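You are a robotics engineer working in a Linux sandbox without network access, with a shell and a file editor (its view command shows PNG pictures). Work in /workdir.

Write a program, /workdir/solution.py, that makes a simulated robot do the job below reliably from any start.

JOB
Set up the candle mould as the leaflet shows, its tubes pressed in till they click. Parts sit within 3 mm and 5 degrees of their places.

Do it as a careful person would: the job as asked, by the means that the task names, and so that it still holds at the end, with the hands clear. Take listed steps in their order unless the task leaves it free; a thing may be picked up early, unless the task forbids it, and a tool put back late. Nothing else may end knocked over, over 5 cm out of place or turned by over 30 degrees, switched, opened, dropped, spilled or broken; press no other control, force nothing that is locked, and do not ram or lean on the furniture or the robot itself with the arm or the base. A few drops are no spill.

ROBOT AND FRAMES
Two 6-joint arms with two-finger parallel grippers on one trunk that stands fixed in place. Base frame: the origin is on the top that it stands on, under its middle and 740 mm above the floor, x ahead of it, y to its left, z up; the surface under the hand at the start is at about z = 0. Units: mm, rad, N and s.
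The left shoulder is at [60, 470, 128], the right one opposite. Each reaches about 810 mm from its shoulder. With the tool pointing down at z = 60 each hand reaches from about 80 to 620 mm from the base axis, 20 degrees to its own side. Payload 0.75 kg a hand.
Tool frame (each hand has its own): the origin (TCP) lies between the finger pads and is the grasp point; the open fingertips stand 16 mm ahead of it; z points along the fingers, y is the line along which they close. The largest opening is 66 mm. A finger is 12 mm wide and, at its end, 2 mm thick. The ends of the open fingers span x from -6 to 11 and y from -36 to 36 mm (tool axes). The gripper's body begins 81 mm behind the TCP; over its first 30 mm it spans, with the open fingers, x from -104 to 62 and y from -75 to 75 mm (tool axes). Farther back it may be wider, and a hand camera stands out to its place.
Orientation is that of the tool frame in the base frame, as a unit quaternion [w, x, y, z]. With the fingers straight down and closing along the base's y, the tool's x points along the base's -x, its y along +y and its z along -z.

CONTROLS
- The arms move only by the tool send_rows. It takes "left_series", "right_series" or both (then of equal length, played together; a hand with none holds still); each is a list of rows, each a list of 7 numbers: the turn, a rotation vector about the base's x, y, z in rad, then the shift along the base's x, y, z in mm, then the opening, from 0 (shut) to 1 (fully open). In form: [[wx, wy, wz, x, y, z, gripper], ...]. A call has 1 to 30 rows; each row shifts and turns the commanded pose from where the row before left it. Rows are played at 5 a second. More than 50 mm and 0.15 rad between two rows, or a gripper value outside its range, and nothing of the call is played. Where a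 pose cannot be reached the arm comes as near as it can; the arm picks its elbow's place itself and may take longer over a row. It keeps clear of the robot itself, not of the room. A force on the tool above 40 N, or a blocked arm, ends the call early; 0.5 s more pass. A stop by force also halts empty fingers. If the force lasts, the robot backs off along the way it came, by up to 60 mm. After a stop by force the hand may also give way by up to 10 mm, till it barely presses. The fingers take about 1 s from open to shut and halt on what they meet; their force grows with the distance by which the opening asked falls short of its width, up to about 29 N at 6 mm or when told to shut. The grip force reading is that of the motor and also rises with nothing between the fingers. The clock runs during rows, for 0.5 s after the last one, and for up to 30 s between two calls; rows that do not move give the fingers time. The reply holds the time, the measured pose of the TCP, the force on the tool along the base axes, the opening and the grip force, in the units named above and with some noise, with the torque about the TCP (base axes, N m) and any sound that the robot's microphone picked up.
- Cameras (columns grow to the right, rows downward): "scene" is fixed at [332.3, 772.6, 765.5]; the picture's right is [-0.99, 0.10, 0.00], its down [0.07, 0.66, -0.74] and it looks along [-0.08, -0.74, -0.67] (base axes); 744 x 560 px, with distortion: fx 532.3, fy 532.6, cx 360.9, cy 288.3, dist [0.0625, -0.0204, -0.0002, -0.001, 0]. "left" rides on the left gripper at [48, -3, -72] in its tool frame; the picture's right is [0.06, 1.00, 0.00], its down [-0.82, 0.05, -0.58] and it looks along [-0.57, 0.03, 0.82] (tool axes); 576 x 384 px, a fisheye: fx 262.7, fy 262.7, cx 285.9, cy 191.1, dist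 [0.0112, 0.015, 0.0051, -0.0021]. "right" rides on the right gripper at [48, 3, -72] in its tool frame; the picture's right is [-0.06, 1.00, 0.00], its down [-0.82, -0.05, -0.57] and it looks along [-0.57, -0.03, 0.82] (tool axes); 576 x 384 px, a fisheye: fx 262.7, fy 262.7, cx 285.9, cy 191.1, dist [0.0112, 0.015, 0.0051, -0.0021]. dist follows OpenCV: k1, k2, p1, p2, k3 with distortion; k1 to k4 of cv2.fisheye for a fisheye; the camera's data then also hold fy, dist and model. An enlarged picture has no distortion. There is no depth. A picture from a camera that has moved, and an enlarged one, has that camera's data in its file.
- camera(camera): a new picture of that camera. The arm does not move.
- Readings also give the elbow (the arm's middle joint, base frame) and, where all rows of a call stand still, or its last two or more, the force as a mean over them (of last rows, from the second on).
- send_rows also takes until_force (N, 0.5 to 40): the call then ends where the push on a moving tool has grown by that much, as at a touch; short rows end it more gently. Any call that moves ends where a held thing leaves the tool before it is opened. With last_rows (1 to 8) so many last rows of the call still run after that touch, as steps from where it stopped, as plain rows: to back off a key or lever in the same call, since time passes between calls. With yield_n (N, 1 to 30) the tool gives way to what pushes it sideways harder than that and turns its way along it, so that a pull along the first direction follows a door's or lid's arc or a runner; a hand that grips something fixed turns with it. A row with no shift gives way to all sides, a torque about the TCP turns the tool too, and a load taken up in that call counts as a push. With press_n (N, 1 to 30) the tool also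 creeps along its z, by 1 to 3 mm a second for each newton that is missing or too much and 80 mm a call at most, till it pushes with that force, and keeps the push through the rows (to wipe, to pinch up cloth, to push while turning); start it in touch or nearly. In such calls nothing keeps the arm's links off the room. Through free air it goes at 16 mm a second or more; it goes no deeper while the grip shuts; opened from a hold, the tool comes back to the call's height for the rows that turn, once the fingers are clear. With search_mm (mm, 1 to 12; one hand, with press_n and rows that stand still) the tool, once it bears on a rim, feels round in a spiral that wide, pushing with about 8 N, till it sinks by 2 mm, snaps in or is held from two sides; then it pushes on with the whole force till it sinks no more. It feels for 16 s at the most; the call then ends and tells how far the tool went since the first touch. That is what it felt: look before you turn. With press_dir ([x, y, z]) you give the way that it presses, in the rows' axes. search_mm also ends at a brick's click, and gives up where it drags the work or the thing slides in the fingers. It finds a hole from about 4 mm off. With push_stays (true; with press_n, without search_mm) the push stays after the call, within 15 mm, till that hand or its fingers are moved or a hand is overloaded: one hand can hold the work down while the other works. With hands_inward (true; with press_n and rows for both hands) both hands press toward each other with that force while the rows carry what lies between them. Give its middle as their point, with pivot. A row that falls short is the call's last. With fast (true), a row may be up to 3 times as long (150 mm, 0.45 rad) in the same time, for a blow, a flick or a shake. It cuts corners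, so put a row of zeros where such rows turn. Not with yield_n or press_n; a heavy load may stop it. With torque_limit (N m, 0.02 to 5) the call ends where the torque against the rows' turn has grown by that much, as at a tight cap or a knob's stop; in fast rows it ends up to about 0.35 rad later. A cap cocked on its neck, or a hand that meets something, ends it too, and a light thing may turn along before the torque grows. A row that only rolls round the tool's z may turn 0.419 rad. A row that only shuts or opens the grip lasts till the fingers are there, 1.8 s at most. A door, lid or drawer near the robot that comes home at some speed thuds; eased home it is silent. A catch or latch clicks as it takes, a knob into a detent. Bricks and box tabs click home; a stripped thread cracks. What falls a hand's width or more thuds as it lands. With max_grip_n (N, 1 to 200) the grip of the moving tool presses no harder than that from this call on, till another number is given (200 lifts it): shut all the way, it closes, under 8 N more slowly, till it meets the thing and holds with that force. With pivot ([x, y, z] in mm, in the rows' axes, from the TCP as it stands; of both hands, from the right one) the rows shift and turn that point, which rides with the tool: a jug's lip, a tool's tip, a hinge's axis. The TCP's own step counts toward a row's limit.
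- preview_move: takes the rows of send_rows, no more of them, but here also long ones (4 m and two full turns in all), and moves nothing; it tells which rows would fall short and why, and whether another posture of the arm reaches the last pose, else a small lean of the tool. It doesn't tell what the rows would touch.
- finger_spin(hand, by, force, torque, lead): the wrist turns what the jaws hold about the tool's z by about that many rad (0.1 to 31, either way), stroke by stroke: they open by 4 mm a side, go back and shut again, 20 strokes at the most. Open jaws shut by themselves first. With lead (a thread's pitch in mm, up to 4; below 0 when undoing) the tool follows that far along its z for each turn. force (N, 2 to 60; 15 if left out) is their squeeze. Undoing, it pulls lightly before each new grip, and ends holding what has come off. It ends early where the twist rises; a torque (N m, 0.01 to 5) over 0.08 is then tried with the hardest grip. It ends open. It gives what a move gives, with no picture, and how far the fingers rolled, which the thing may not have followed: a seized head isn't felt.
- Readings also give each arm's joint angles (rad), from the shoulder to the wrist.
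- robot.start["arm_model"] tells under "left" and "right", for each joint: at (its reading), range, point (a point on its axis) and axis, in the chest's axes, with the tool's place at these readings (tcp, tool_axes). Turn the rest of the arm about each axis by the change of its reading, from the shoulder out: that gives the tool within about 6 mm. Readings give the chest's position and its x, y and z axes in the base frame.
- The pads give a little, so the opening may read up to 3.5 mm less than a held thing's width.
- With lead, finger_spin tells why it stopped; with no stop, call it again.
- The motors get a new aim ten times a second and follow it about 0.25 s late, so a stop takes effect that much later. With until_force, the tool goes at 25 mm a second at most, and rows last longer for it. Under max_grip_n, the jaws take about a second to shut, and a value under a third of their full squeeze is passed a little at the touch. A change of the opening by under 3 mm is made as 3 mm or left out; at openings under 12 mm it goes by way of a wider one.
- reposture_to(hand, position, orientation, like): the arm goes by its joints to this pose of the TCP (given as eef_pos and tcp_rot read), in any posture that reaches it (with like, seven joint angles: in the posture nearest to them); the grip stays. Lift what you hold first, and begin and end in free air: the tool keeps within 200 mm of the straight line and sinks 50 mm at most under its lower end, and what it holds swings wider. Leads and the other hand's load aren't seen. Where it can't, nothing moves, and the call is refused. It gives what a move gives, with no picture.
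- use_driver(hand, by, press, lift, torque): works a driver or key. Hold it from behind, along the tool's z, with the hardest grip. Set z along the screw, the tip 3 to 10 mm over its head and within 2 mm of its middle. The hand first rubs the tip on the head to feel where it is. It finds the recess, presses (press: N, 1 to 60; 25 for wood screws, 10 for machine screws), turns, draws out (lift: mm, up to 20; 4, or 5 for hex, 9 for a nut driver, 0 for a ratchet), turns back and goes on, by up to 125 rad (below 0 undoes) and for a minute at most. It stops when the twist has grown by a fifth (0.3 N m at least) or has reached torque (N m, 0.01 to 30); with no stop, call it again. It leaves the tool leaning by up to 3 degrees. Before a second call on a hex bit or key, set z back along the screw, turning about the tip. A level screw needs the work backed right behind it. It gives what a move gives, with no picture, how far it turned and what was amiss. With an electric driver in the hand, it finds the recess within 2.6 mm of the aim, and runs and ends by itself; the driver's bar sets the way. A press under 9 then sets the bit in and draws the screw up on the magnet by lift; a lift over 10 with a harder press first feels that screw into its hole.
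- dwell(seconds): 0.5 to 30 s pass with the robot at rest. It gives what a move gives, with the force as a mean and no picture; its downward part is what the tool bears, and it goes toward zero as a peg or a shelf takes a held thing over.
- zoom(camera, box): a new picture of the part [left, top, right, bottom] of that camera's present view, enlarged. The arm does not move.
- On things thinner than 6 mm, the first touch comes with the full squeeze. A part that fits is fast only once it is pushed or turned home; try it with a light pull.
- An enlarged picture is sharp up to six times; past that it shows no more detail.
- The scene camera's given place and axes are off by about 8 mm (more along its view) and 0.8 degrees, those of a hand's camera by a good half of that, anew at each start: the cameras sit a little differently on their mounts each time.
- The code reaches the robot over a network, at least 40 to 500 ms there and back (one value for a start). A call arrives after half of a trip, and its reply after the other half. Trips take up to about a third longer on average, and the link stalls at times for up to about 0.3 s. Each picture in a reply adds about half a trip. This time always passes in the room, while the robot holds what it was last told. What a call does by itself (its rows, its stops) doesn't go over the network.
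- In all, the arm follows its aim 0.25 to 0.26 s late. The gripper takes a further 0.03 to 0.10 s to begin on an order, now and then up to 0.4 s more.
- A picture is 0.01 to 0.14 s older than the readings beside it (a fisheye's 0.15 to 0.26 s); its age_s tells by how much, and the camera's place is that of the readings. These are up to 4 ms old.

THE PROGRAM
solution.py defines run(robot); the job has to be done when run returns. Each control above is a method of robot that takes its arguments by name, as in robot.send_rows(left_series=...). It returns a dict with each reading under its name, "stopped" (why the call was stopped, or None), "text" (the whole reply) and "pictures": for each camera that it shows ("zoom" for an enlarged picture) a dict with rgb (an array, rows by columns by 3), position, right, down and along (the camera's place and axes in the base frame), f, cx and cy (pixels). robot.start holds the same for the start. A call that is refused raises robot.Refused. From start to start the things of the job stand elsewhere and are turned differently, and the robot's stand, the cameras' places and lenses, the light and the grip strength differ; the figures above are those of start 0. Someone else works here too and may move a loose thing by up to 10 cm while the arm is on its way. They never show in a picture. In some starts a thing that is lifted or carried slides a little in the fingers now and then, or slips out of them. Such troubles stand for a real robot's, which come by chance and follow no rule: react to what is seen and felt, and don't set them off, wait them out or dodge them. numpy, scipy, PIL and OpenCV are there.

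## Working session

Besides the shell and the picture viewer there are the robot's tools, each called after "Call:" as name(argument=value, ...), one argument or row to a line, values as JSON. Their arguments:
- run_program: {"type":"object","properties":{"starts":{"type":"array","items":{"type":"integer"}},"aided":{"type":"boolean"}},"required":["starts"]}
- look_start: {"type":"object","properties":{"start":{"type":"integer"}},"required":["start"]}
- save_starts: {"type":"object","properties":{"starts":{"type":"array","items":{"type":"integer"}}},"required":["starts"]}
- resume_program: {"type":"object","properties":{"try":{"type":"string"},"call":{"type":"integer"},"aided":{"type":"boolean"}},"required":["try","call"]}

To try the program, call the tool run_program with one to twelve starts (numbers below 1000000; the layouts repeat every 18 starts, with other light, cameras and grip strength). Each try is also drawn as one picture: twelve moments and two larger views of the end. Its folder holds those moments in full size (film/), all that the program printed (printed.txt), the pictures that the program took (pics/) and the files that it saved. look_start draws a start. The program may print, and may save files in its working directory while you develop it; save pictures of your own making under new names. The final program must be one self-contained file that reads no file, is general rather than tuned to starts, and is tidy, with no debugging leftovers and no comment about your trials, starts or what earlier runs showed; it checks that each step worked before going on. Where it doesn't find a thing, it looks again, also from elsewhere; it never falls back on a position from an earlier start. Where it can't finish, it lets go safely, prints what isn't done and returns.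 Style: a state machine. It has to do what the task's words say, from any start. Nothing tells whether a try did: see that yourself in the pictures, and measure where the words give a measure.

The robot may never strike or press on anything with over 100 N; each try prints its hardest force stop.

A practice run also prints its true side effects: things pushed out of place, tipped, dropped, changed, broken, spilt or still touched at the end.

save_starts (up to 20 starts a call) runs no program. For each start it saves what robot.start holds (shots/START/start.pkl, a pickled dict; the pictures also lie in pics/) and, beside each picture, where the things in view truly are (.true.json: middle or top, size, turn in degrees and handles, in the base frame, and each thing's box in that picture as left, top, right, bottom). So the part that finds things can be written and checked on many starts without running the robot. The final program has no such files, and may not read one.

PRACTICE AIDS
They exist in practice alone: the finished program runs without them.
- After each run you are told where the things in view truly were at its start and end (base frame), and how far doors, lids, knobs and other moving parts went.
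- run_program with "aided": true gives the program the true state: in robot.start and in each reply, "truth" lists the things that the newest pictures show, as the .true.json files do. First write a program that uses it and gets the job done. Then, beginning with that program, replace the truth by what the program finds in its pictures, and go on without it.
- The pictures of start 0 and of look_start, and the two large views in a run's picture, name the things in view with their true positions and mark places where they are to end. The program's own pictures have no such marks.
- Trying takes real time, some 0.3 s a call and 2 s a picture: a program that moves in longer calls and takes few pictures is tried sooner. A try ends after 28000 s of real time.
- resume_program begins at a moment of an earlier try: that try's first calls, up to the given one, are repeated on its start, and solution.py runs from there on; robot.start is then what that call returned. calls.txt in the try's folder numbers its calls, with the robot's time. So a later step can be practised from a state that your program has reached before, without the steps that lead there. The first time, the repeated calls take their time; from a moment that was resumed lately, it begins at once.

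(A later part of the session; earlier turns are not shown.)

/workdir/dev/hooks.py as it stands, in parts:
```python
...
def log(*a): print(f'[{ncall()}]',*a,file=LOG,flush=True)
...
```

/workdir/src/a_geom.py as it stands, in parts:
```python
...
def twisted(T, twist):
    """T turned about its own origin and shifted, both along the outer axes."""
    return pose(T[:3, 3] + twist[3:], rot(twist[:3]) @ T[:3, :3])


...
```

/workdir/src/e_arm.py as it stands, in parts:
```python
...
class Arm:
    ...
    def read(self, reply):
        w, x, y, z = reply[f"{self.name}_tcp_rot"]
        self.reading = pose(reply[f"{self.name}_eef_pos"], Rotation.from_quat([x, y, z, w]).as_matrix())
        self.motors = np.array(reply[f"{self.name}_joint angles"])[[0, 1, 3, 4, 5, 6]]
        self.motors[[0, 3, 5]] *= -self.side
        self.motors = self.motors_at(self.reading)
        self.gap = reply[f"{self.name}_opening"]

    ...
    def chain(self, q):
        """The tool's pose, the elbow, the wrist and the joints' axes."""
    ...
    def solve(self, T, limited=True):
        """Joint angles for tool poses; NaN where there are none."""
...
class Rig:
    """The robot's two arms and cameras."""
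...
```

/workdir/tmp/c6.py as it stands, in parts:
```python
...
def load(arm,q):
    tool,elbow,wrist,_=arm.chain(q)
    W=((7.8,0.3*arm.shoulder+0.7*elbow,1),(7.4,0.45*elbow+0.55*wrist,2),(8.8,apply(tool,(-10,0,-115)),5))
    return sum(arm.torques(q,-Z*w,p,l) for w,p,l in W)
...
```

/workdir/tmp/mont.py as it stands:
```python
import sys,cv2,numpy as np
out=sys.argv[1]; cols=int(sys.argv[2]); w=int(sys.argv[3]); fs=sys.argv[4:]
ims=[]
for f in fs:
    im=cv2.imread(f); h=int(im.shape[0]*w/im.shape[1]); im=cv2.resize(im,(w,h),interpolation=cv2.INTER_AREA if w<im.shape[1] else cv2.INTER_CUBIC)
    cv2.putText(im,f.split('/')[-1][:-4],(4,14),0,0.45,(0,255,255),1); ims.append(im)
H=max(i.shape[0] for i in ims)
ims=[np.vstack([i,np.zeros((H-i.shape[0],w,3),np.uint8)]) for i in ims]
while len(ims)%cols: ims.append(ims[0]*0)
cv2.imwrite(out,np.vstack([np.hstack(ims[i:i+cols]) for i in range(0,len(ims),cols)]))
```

View /workdir/tmp/m1.png

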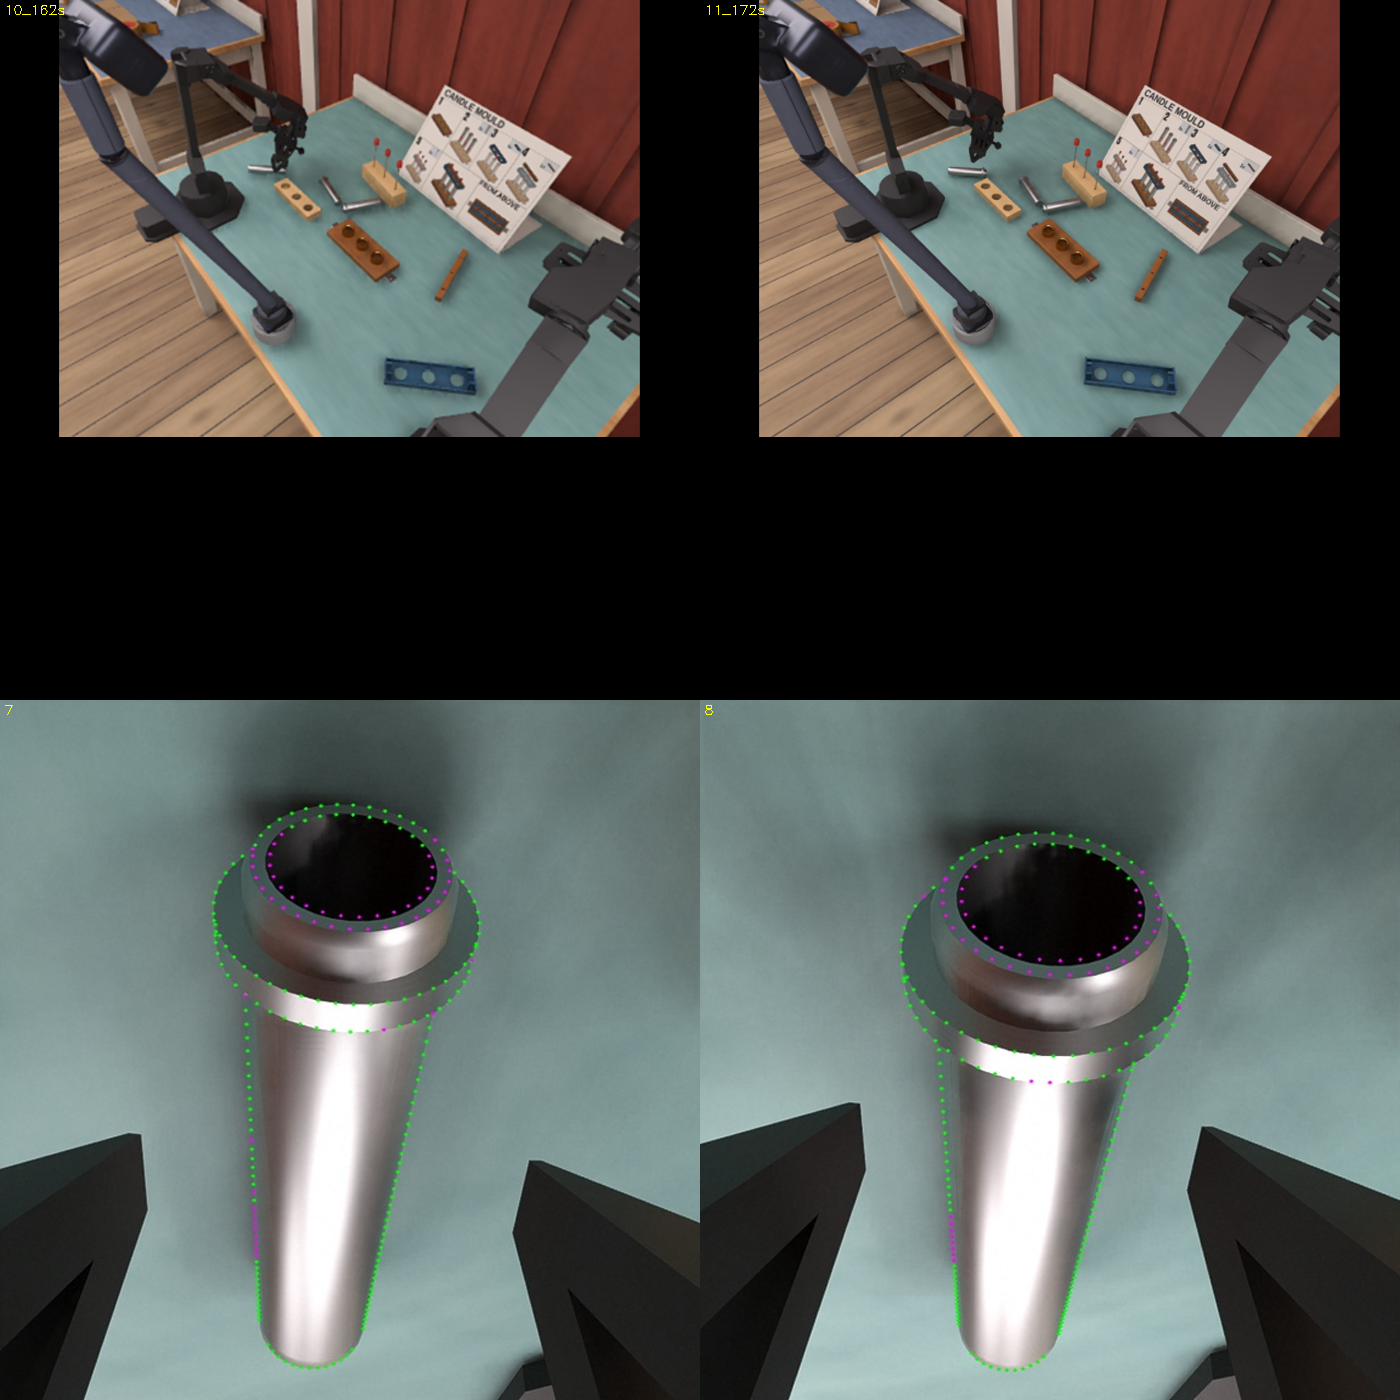

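Call:
run_program(
  starts=[56,39,41],
)

```text
start 56: the program ran to its end; ended at 143 s after 59 calls; force stops 0; side effects: none; picture: runs/012_start56/film.png
truly, at the start (base frame, mm): pouring pan middle [194.0, -308.0, 13.0], turned 135.0 degrees; wick bar middle [438.0, -158.0, 9.0], turned -161.0 degrees; wick pin middle [536.0, 261.0, 79.0], turned -99.0 degrees; wick pin middle [526.0, 201.0, 79.0], turned -99.0 degrees; wick pin middle [517.0, 142.0, 79.0], turned -99.0 degrees; mould tube middle [418.0, 178.0, 14.0], turned -110.0 degrees; mould tube middle [281.0, 491.0, 14.0], turned 47.0 degrees; mould tube middle [381.0, 284.0, 14.0], turned 167.0 degrees; tube block middle [280.0, 320.0, 11.0], turned -90.0 degrees; pin block middle [525.0, 202.0, 25.0], turned -99.0 degrees; leaflet middle [700.0, 19.0, 133.0], turned -93.0 degrees
truly, at the end (base frame, mm): pouring pan middle [194.0, -308.0, 13.0], turned 135.0 degrees; wick bar middle [438.0, -158.0, 9.0], turned -161.0 degrees; wick pin middle [536.0, 261.0, 79.0], turned -99.0 degrees; wick pin middle [526.0, 201.0, 79.0], turned -99.0 degrees; wick pin middle [517.0, 142.0, 79.0], turned -99.0 degrees; mould tube middle [418.0, 178.0, 14.0], turned -110.0 degrees; mould tube middle [344.0, 551.0, 14.0], turned -178.0 degrees; mould tube middle [381.0, 284.0, 14.0], turned 167.0 degrees; tube block middle [280.0, 320.0, 11.0], turned -90.0 degrees; pin block middle [525.0, 202.0, 25.0], turned -99.0 degrees

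start 39: the program ran to its end; ended at 158 s after 62 calls; force stops 0; side effects: none; picture: runs/012_start39/film.png
truly, at the start (base frame, mm): pouring pan middle [283.0, -318.0, 13.0], turned 135.0 degrees; wick bar middle [170.0, -18.0, 9.0], turned 100.0 degrees; wick pin middle [517.0, 226.0, 79.0], turned -119.0 degrees; wick pin middle [487.0, 174.0, 79.0], turned -119.0 degrees; wick pin middle [458.0, 122.0, 79.0], turned -119.0 degrees; mould tube middle [527.0, 340.0, 14.0], turned 25.0 degrees; mould tube middle [149.0, 165.0, 14.0], turned 32.0 degrees; mould tube middle [280.0, 378.0, 14.0], turned 95.0 degrees; tube block middle [280.0, 220.0, 11.0], turned -90.0 degrees; pin block middle [487.0, 175.0, 25.0], turned -119.0 degrees; leaflet middle [691.0, -141.0, 133.0], turned -89.0 degrees
truly, at the end (base frame, mm): pouring pan middle [283.0, -318.0, 13.0], turned 135.0 degrees; wick bar middle [170.0, -18.0, 9.0], turned 100.0 degrees; wick pin middle [517.0, 226.0, 79.0], turned -119.0 degrees; wick pin middle [487.0, 174.0, 79.0], turned -119.0 degrees; wick pin middle [458.0, 122.0, 79.0], turned -119.0 degrees; mould tube middle [527.0, 340.0, 14.0], turned 25.0 degrees; mould tube middle [55.0, 203.0, 14.0], turned -138.0 degrees; mould tube middle [280.0, 378.0, 14.0], turned 95.0 degrees; tube block middle [280.0, 220.0, 11.0], turned -90.0 degrees; pin block middle [487.0, 175.0, 25.0], turned -119.0 degrees

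start 41: the program ran to its end; ended at 221 s after 93 calls; force stops 0; side effects: none; picture: runs/012_start41/film.png
truly, at the start (base frame, mm): pouring pan middle [492.0, -353.0, 13.0], turned 157.0 degrees; wick bar middle [391.0, -218.0, 9.0], turned 167.0 degrees; wick pin middle [359.0, 306.0, 79.0], turned -67.0 degrees; wick pin middle [383.0, 251.0, 79.0], turned -67.0 degrees; wick pin middle [406.0, 196.0, 79.0], turned -67.0 degrees; mould tube middle [325.0, 101.0, 14.0], turned -83.0 degrees; mould tube middle [164.0, -2.0, 14.0], turned -53.0 degrees; mould tube middle [185.0, 186.0, 14.0], turned 163.0 degrees; tube block middle [280.0, 220.0, 11.0], turned -90.0 degrees; pin block middle [381.0, 251.0, 25.0], turned -67.0 degrees; leaflet middle [667.0, -29.0, 133.0], turned -77.0 degrees
truly, at the end (base frame, mm): pouring pan middle [492.0, -353.0, 13.0], turned 157.0 degrees; wick bar middle [391.0, -218.0, 9.0], turned 167.0 degrees; wick pin middle [359.0, 306.0, 79.0], turned -67.0 degrees; wick pin middle [383.0, 251.0, 79.0], turned -67.0 degrees; wick pin middle [406.0, 196.0, 79.0], turned -67.0 degrees; mould tube middle [325.0, 101.0, 14.0], turned -83.0 degrees; mould tube middle [310.0, -110.0, 80.0], turned -32.0 degrees; mould tube middle [185.0, 186.0, 14.0], turned 163.0 degrees; tube block middle [280.0, 220.0, 11.0], turned -90.0 degrees; leaflet middle [667.0, -29.0, 133.0], turned -77.0 degrees; pin block middle [381.0, 251.0, 25.0], turned -67.0 degrees
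```

```bash
cd /workdir; for s in 56 39 41; do echo == $s; grep -v "examine" runs/012_start$s/out.txt | cut -c1-260; done
```

```text
== 56
[43] [('base', array([308.,  52.,  10.])), ('leaflet', array([695.,  21.,  16.])), ('pin block', array([521., 207.,  10.])), ('pin', array([515., 147., 144.])), ('pin', array([533., 266., 144.])), ('pin', array([523., 207., 145.])), ('tube block', array([274.,
[50] STATE surveyed 50
[58]    settle 2.5 -> [ 0.  -0.1 -1.3] [-0.   0.3 -0.2] 4
[59]    fit7 measure tube 0.00 n0 m-inf [0. 0. 0. 0. 0. 0.]
[59]    fit8 measure tube 0.00 n0 m-inf [0. 0. 0. 0. 0. 0.]
[59] Traceback (most recent call last):
  File "solution.py", line 1740, in run
    J.hands.take(plan); log('gap',arm.gap,last()[arm.name+'_grip_force'],arm.in_hand[:3,2:].T)
    ~~~~~~~~~~~~^^^^^^
  File "solution.py", line 1622, in take
    raise Failed(f"the {thing.kind} is not under the hand")
<run_path>.Failed: the tube is not under the hand

== 39
[45] [('base', array([317., -48.,  10.])), ('leaflet', array([ 702., -139.,   11.])), ('pin block', array([492., 177.,  11.])), ('pin', array([465., 122., 144.])), ('pin', array([523., 227., 145.])), ('pin', array([494., 174., 144.])), ('tube block', array([28
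[52] STATE surveyed 52
[61]    settle 1.4 -> [ 0.  -0.8 -1.3] [-0.2  0.  -0.2] 4
[62]    fit7 measure tube 0.00 n0 m-inf [0. 0. 0. 0. 0. 0.]
[62]    fit8 measure tube 0.00 n0 m-inf [0. 0. 0. 0. 0. 0.]
[62] Traceback (most recent call last):
  File "solution.py", line 1740, in run
    J.hands.take(plan); log('gap',arm.gap,last()[arm.name+'_grip_force'],arm.in_hand[:3,2:].T)
    ~~~~~~~~~~~~^^^^^^
  File "solution.py", line 1622, in take
    raise Failed(f"the {thing.kind} is not under the hand")
<run_path>.Failed: the tube is not under the hand

== 41
[44] [('base', array([312., -51.,  10.])), ('leaflet', array([672., -33.,  15.])), ('pin block', array([384., 250.,  11.])), ('pin', array([411., 194., 145.])), ('pin', array([387., 250., 144.])), ('pin', array([364., 305., 144.])), ('tube block', array([283.,
[51] STATE surveyed 51
[59]    settle 3.0 -> [0.  1.  1.3] [ 0.1 -0.  -0. ] 4
[60]    fit7 measure tube 0.77 n224 m0.49 [-0.2  0.2 -0.  -0.8 -0.8  1.4]
[61]    settle 1.0 -> [-0.8  0.4  0.5] [-0.1  0.1  0.2] 0
[62]    fit8 measure tube 0.78 n218 m0.49 [ 0.1 -0.1 -0.   0.1 -0.3 -0.1]
[63]    settle 2.9 -> [-0.2 -0.5 -0.4] [ 0.  -0.1 -0.2] 1
[65]    settle 2.1 -> [ 0.1 -0.5 -0. ] [-0.1 -0.   0.2] 1
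[68]    fit9 measure_held tube 0.72 n214 m0.47 [-0.1 -0.1  0.5 -0.4  0.8 -0.2]
[68] gap 25.0 33.1 [[  0.89  -0.01  -0.45]
 [-72.46   0.84  43.62]]
[74]    settle 1.6 -> [-0.8 -0.3  0.9] [-0.2  0.  -0.2] 4
[75]    fit10 measure_held tube 0.86 n212 m0.61 [-0.9  0.4 -0.  -0.8 -1.6 -0. ]
[75]    fit11 measure base 0.85 n265 m0.63 [ 0.1 -0.2 -0.2 -0.   0.1  2.2]
[76]    settle 0.2 -> [ 0.1 -0.2  0.1] [0.2 0.1 0.3] 0
[77]    fit12 measure_held tube 0.84 n212 m0.60 [ 0.1 -0.   0.   0.   0.2 -0. ]
[77]    fit13 measure base 0.88 n250 m0.64 [-0.  -0.2 -0.2 -0.3  0.3  2.2]
[77] STATE lined 77
[78] h19 [-0.2 -0.1 -0.1  0.2 -0.6 19.2] [3.3, -5.1, -1.4] None 25.0 ["left joints allow a turn about the tool's z of: [4.363, -1.571]"]
[79] h14 [-0.   0.1 -0.1 -0.9  0.3 13.8] [0.8, -1.4, -1.6] None 25.0 ["left joints allow a turn about the tool's z of: [4.363, -1.571]"]
[80] h9 [ 0.2  0.2 -0.1 -0.   0.2  8.4] [-0.9, 1.0, -2.1] None 25.0 ["left joints allow a turn about the tool's z of: [4.363, -1.571]"]
[81] h4 [-0.  -0.1 -0.   0.2  0.   4.8] [0.9, 0.2, -2.0] None 25.0 ["left joints allow a turn about the tool's z of: [4.363, -1.571]"]
[82] h0 [-0.2 -0.  -0.  -0.2 -0.5  1.5] [3.3, -3.7, -0.7] None 25.0 ["left joints allow a turn about the tool's z of: [4.363, -1.571]"]
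[83] F5 [-0.2  0.2  0.1 -0.2 -0.5  1.3] [-0.3, 1.0, 5.0] [-0.28, 1.26, 5.71] 25.0 ["left joints allow a turn about the tool's z of: [4.363, -1.571]"]
[84] F10 [-0.2  0.4  0.2 -0.3 -0.5  1.3] [1.2, 0.2, 8.9] [1.55, 0.13, 8.77] 25.0 ["left joints allow a turn about the tool's z of: [4.363, -1.571]"]
[85] F15 [-0.5  1.   0.6 -0.5 -1.1  1. ] [-4.1, 6.5, 10.9] [-4.52, 6.11, 10.61] 25.0 ["left joints allow a turn about the tool's z of: [4.363, -1.571]"]
[86] F20 [-0.9  1.6  0.7 -1.4 -2.1  0.8] [0.7, -0.4, 13.6] [1.68, -0.8, 14.48] 25.0 ["left joints allow a turn about the tool's z of: [4.363, -1.571]"]
[87] F25 [-1.2  2.2  1.1 -2.5 -3.   0.8] [0.6, 0.3, 16.6] [0.28, -0.04, 16.33] 25.0 ["left joints allow a turn about the tool's z of: [4.363, -1.571]"]
[88] F30 [-1.3  3.1  1.5 -3.8 -2.7 -0.3] [4.7, -2.7, 19.0] [4.32, -3.02, 18.54] 25.0 ["left joints allow a turn about the tool's z of: [4.363, -1.571]", 'heard: snap']
[89] relax [-1.4  3.1  1.5 -3.7 -2.9 -0.6] [1.0, -0.4, -0.9] None 25.0 ["left joints allow a turn about the tool's z of: [4.363, -1.571]"]
[90]    fit14 measure_held tube 0.81 n215 m0.58 [ 1.4 -2.2 -0.4  3.1  2.   0.6]
[90] seen [-0.   0.9  1.2 -0.6 -1.  -0. ] [1.0, -0.4, -0.9] None 25.0 ["left joints allow a turn about the tool's z of: [4.363, -1.571]"]
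```

```bash
cd /workdir; for s in 56 39; do ls runs/012_start$s/pics | tail -6; tail -14 runs/012_start$s/calls.txt | cut -c1-150; done; python3 tmp/mont.py tmp/m1.png 3 560 $(ls runs/012_start56/pics/*.png | tail -2) $(ls runs/012_start56/film/*.png | tail -1) $(ls runs/012_start39/pics/*.png | tail -2)  $(ls runs/012_start39/film/*.png | tail -1)
```

```text
064_zoom.json
064_zoom.png
067_left.json
067_left.png
075_zoom.json
075_zoom.png
46 114.0 s zoom
47 118.3 s send_rows
48 118.4 s zoom
49 123.1 s send_rows
50 123.2 s zoom
51 132.3 s send_rows
52 132.4 s camera
53 134.1 s send_rows
54 136.7 s send_rows
55 138.1 s send_rows
56 139.5 s send_rows
57 140.9 s send_rows
58 142.4 s send_rows
59 142.5 s zoom
067_zoom.json
067_zoom.png
071_right.json
071_right.png
079_zoom.json
079_zoom.png
49 130.2 s send_rows
50 130.3 s zoom
51 134.4 s send_rows
52 134.5 s zoom
53 142.7 s send_rows
54 148.4 s send_rows
55 148.4 s camera
56 150.0 s send_rows
57 152.2 s send_rows
58 153.6 s send_rows
59 155.0 s send_rows
60 156.4 s send_rows
61 157.8 s send_rows
62 157.9 s zoom
```

View /workdir/tmp/m1.png

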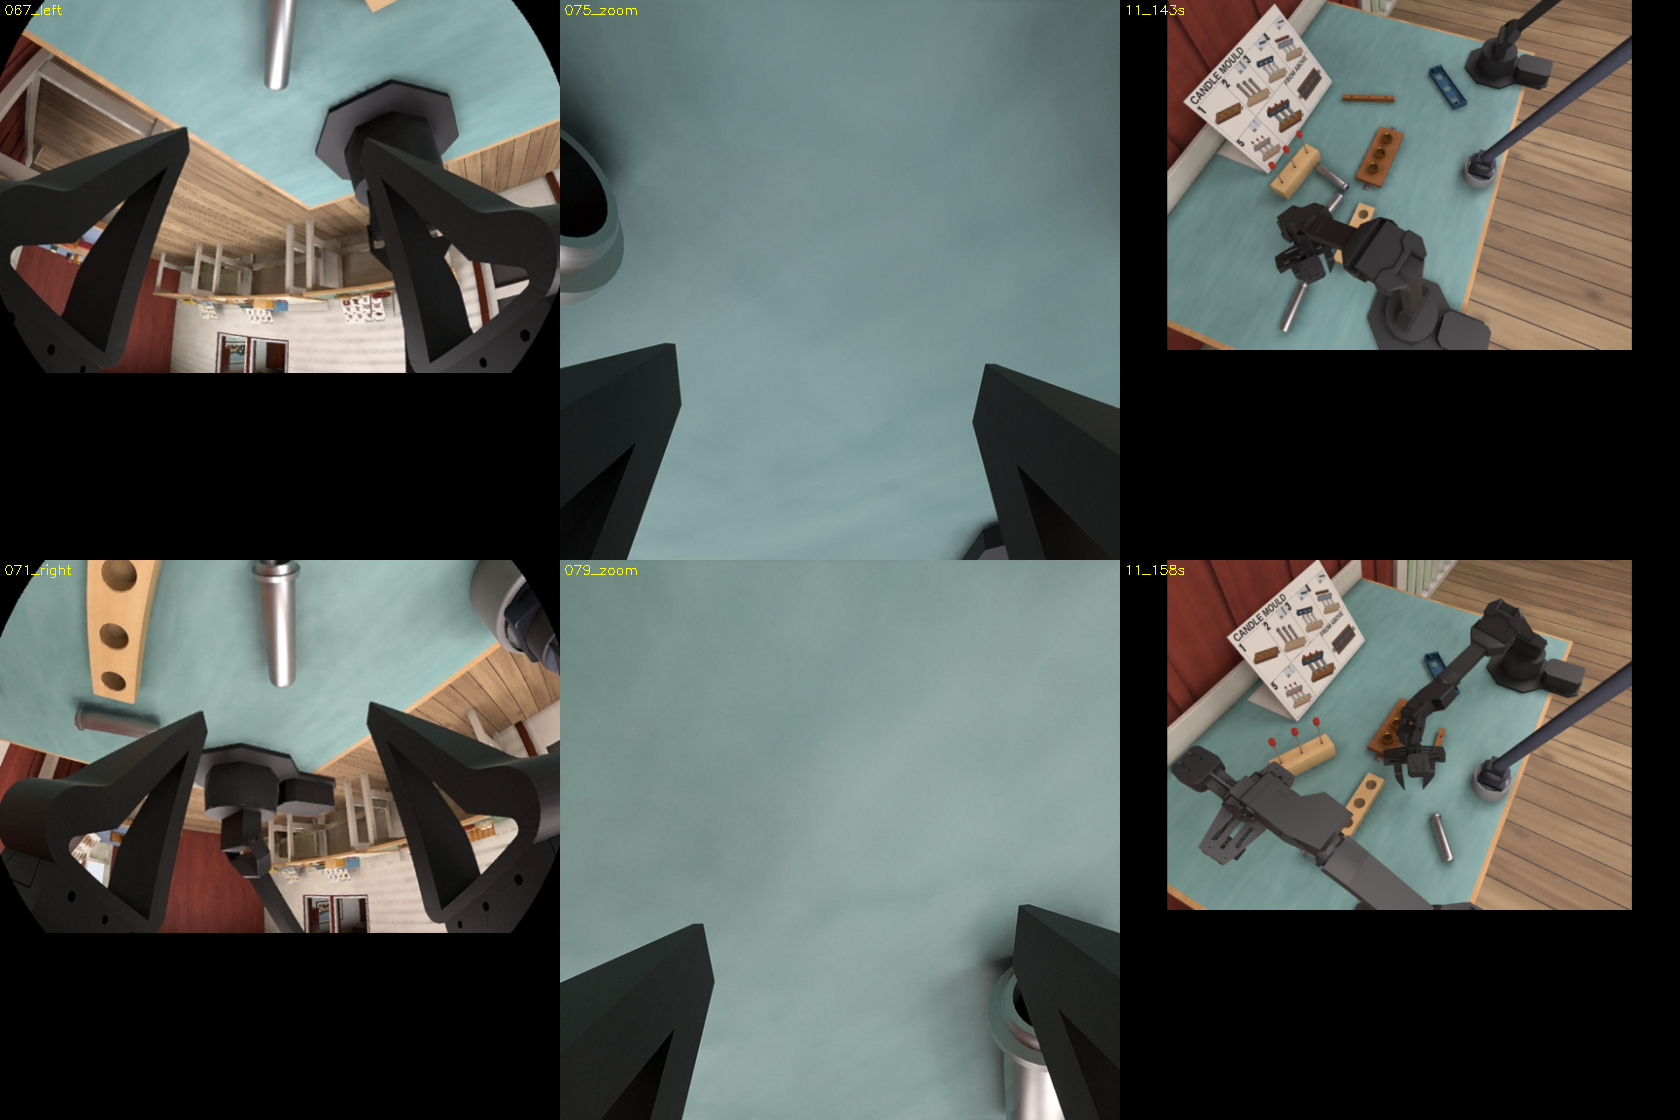

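```bash
cd /workdir; cat > tmp/s1.py <<'E'
exec(open('/workdir/dev/dv.py').read())
run,a,b=sys.argv[1],int(sys.argv[2]),int(sys.argv[3])
L=pickle.load(open(f'/workdir/runs/{run}/log.pkl','rb'))
class F: start=L[0][2]
rig=Rig(F)
for i,(n,k,r) in enumerate(L):
    if n!='send_rows' or 'left_eef_pos' not in r: continue
    arm=rig.arms['right_series' in k]; m0=arm.motors.copy()
    T=arm.chain(arm.aim)[0]; aims=[]
    for row in k[arm.name+'_series']:
        T=twisted(T,np.array(row[:6])); aims.append(arm.solve(T,False))
    arm.aim=aims[-1]
    for x in rig.arms: x.read(r)
    if a<=i<=b: print(i,'moved',((arm.motors-m0)*1e3).round(1),'lead',((aims[-2]-arm.motors)*1e3).round(1),'rest',((aims[-1]-arm.motors)*1e3).round(1))
E
python3 tmp/s1.py 012_start56 54 58; python3 tmp/s1.py 012_start39 57 61;  python3 tmp/s1.py 012_start41 55 88
```

```text
54 moved [  -8.   185.6  269.1   10.4 -429.7 -102.9] lead [ -6.9   3.1  -3.4   4.1   4.2 -12.2] rest [ -0.7  -6.5 -13.4   1.9   5.4  -5.5]
55 moved [  2.6  12.3 -12.9  -1.4  -2.9  -7.9] lead [  3.5   0.2 -17.2   0.1   9.7 -11.4] rest [ -2.5 -11.5  -7.8   2.2   8.8  -4.4]
56 moved [-2.1 -5.8  3.3 -0.2  6.5  0.7] lead [ -6.7 -18.2  -0.8   2.5   6.8  -5.2] rest [-1.1 -6.8 -8.9  2.5  4.3 -5.2]
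57 moved [ 0.6 10.3  0.3 -1.2  0.2 -5.4] lead [-1.5 -5.3 -0.2  3.8  1.1 -6.7] rest [ -1.5 -15.4  -8.8   3.8   3.    0.2]
58 moved [-0.1 -0.7 -0.6  1.3 -3.1  8.2] lead [ -1.3 -26.2  -8.1   4.5   2.2   0.9] rest [ -1.4 -17.5  -8.    2.5   4.8  -5.7]
57 moved [  -4.4    3.   286.5   36.  -275.  -105.5] lead [-5.4 -8.5 -4.2  4.8 -8.6 -6.6] rest [ -1.8 -24.2 -13.    2.   -3.6  -0.6]
58 moved [ 0.7  8.2 -8.8 -5.5 -2.2  9.4] lead [ -2.1 -12.4 -16.5   4.1   3.8  -2.4] rest [ -2.1 -28.2  -9.6   6.9  -0.7  -8.3]
59 moved [ -0.4  -4.6  -2.2   4.4   3.7 -11.2] lead [ -1.6 -40.7  -7.2   6.7   3.   -3.6] rest [ -1.6 -25.   -7.2   4.9  -2.8  -0.6]
60 moved [ 0.1  0.5  1.7 -2.4 -2.5  4.7] lead [-1.7 -9.5 -2.1  7.4 -0.4 -1.6] rest [ -1.7 -24.5  -8.9   7.5  -0.3  -3.6]
61 moved [0.3 1.3 4.6 1.  1.7 3. ] lead [-2.  -9.9 -6.   8.2  3.6 -6.8] rest [ -2.  -25.2 -13.1   6.4  -2.   -6.8]
55 moved [   6.3   40.4  251.6  -25.8 -255.9  -88.5] lead [ 5.2 -8.7 -2.1  3.9 -1.  -1.1] rest [  1.4 -25.9 -13.7   6.9   1.9   2.6]
56 moved [ 0.7 -7.1 -7.6  4.5 -0.9 -1. ] lead [  5.1 -39.8  -6.8   6.7  -1.3  -2.4] rest [  1.1 -22.8  -6.3   4.3   1.6   1.3]
57 moved [-0.4 12.7  0.6 -2.9  2.9 -0.2] lead [  1.6 -18.2   4.7   4.5  -5.2  -3.7] rest [  1.6 -34.6  -6.9   6.4  -1.7   0.3]
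58 moved [  0.4 -10.    2.8   5.   -8.2   0. ] lead [  1.2 -43.3   5.1   3.8   1.3  -4.6] rest [  1.1 -29.3  -6.5   2.    4.9  -0.6]
59 moved [-0.  -4.5  7.  -3.3  7.2 -1. ] lead [  1.2 -39.3   0.4   1.9   3.2  -4.8] rest [  1.2 -25.1 -11.7   3.7  -0.3  -0.5]
61 moved [ 15.4  -5.2  80.9  -4.2 -81.8 -16.1] lead [  5.5 -38.2  -0.8   5.4  -0.8   0.2] rest [  1.5 -24.3 -12.5   7.2   1.3   4.5]
63 moved [-0.2  6.6 -0.8  6.7 -5.   5.4] lead [  6.7 -13.7   2.8   5.7  -1.    4.9] rest [  2.7 -27.6  -9.4   3.9   1.3   0.9]
64 moved [ 13.2  -1.9  51.1   2.3 -52.8  -7.4] lead [  5.8 -24.1   4.8   6.2  -3.2  -4.4] rest [  1.7 -24.2  -7.2   4.3  -0.9  -1. ]
65 moved [ 0.   4.  -0.2 -1.  -0.8 -5.1] lead [  1.5 -14.3   7.4   5.2  -3.9  -1.5] rest [  1.5 -28.1  -5.3   5.1  -1.3   2.6]
66 moved [-0.2 -0.5  1.6  1.6 -4.9  0.4] lead [  1.7 -27.7  -6.8   3.6   3.6   2.2] rest [  1.7 -27.7  -6.8   3.6   3.6   2.2]
67 moved [  0.3 -47.6 -55.1  -0.1  88.3  32.8] lead [  1.6 -37.5 -21.5   2.1   8.1   7.4] rest [  1.6 -23.8  -8.3   4.    5.3   3.6]
69 moved [  653.8    31.8   -54.9 -1486.9  -427.    650.6] lead [ -5.3 -12.5  -3.7 -12.9  -2.3   9.7] rest [ -1.2 -27.  -17.4 -11.    1.8   5.2]
70 moved [ -4.1  21.   30.7 -33.4 -32.1  66.4] lead [ -5.1 -17.2   4.  -13.6  -1.9   7.8] rest [ -0.7 -31.7  -9.5 -11.6   2.4   3.3]
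71 moved [-0.1 -6.6 12.3 -6.4  0.2  3.8] lead [ -0.5 -43.   -4.1  -8.    2.1  -6.1] rest [ -0.5 -28.3 -17.4  -5.9   2.   -1.8]
72 moved [  0.2   2.4 -18.    5.9   4.9  -9.2] lead [ -0.7 -15.3 -14.7  -7.4  -3.   -1.3] rest [ -0.7 -29.9  -1.9  -9.1  -2.9   4.4]
73 moved [-0.2 -1.3 12.4 -1.5 -6.1  9.7] lead [ -0.4 -43.6   0.4  -9.7  -1.    1.4] rest [ -0.5 -29.   -8.   -7.9   3.2  -3.8]
74 moved [ 0.1  0.6 -0.9 -1.8  4.5 -3.2] lead [ -0.5 -29.4  -6.8  -3.9   3.2  -7.3] rest [ -0.5 -29.4  -6.8  -5.7  -1.   -3.5]
76 moved [ -3.2   8.3  -0.6  22.3  -9.6 -11.1] lead [ -4.5 -14.6  -6.7  -6.5   0.6   1.7] rest [ -0.  -29.2  -7.1  -8.9   3.7   5.9]
78 moved [ -0.1  -1.8  15.3 -11.6  -8.3  24.1] lead [  0.  -44.8   1.9  -8.8   0.6   1.7] rest [  0.  -30.1  -6.6  -6.7   2.9  -1.5]
79 moved [ 0.1  4.  10.9 -6.2 -3.4 10.4] lead [ -0.1 -13.9  -1.   -7.1  -0.6   1.6] rest [ -0.1 -28.7 -10.4  -5.2   1.8  -1.1]
80 moved [ 0.7 10.4 -2.3 -0.8 -1.8  5.8] lead [ -0.8 -17.7   5.6 -10.7  -4.    7.4] rest [ -0.8 -32.8  -3.4  -8.9  -1.5   4.8]
81 moved [-0.4  2.1  9.1 -6.2 -7.5 15.6] lead [ -0.4 -15.5   5.1 -11.2  -3.2   6.9] rest [ -0.4 -30.2  -4.5  -9.1  -0.3   3.7]
82 moved [-0.1  4.4  5.6 -8.6 -3.6 13. ] lead [ -0.4 -14.3   4.7  -7.8  -3.7   4.5] rest [ -0.4 -29.1  -5.   -5.5  -0.7   1.1]
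83 moved [ 0.3 -0.2  1.9 -2.5 -1.6 -1.7] lead [-0.6 -8.2  7.3  0.7 -0.5  4.1] rest [-0.6 -8.2  7.3  0.7 -0.5  4.1]
84 moved [ 0.5  0.3  0.6 -2.5 -0.1 -0.8] lead [-0.8 -2.1 13.2  4.  -3.6  3.3] rest [-0.8 -2.1 13.2  4.  -3.6  3.3]
85 moved [  2.2   1.9   3.8 -14.   -0.9   3.6] lead [-2.5  2.9 14.6 18.8 -4.1 -0.8] rest [-2.5  2.9 14.6 18.8 -4.1 -0.8]
86 moved [  0.9   3.3   1.4 -13.4   1.3   4.4] lead [-1.3  8.2 21.6 21.4 -7.7 -0.7] rest [-1.3  8.2 21.6 21.4 -7.7 -0.7]
87 moved [  0.2  -0.1   6.7 -14.4  -3.8   2.2] lead [-0.5 18.1 20.8 25.8 -3.8  2.1] rest [-0.5 18.1 20.8 25.8 -3.8  2.1]
88 moved [  1.7   0.6   8.7 -14.   -0.6   1.1] lead [-2.1 24.  23.4 28.6 -8.3  3.6] rest [-2.1 24.  23.4 28.6 -8.3  3.6]
```

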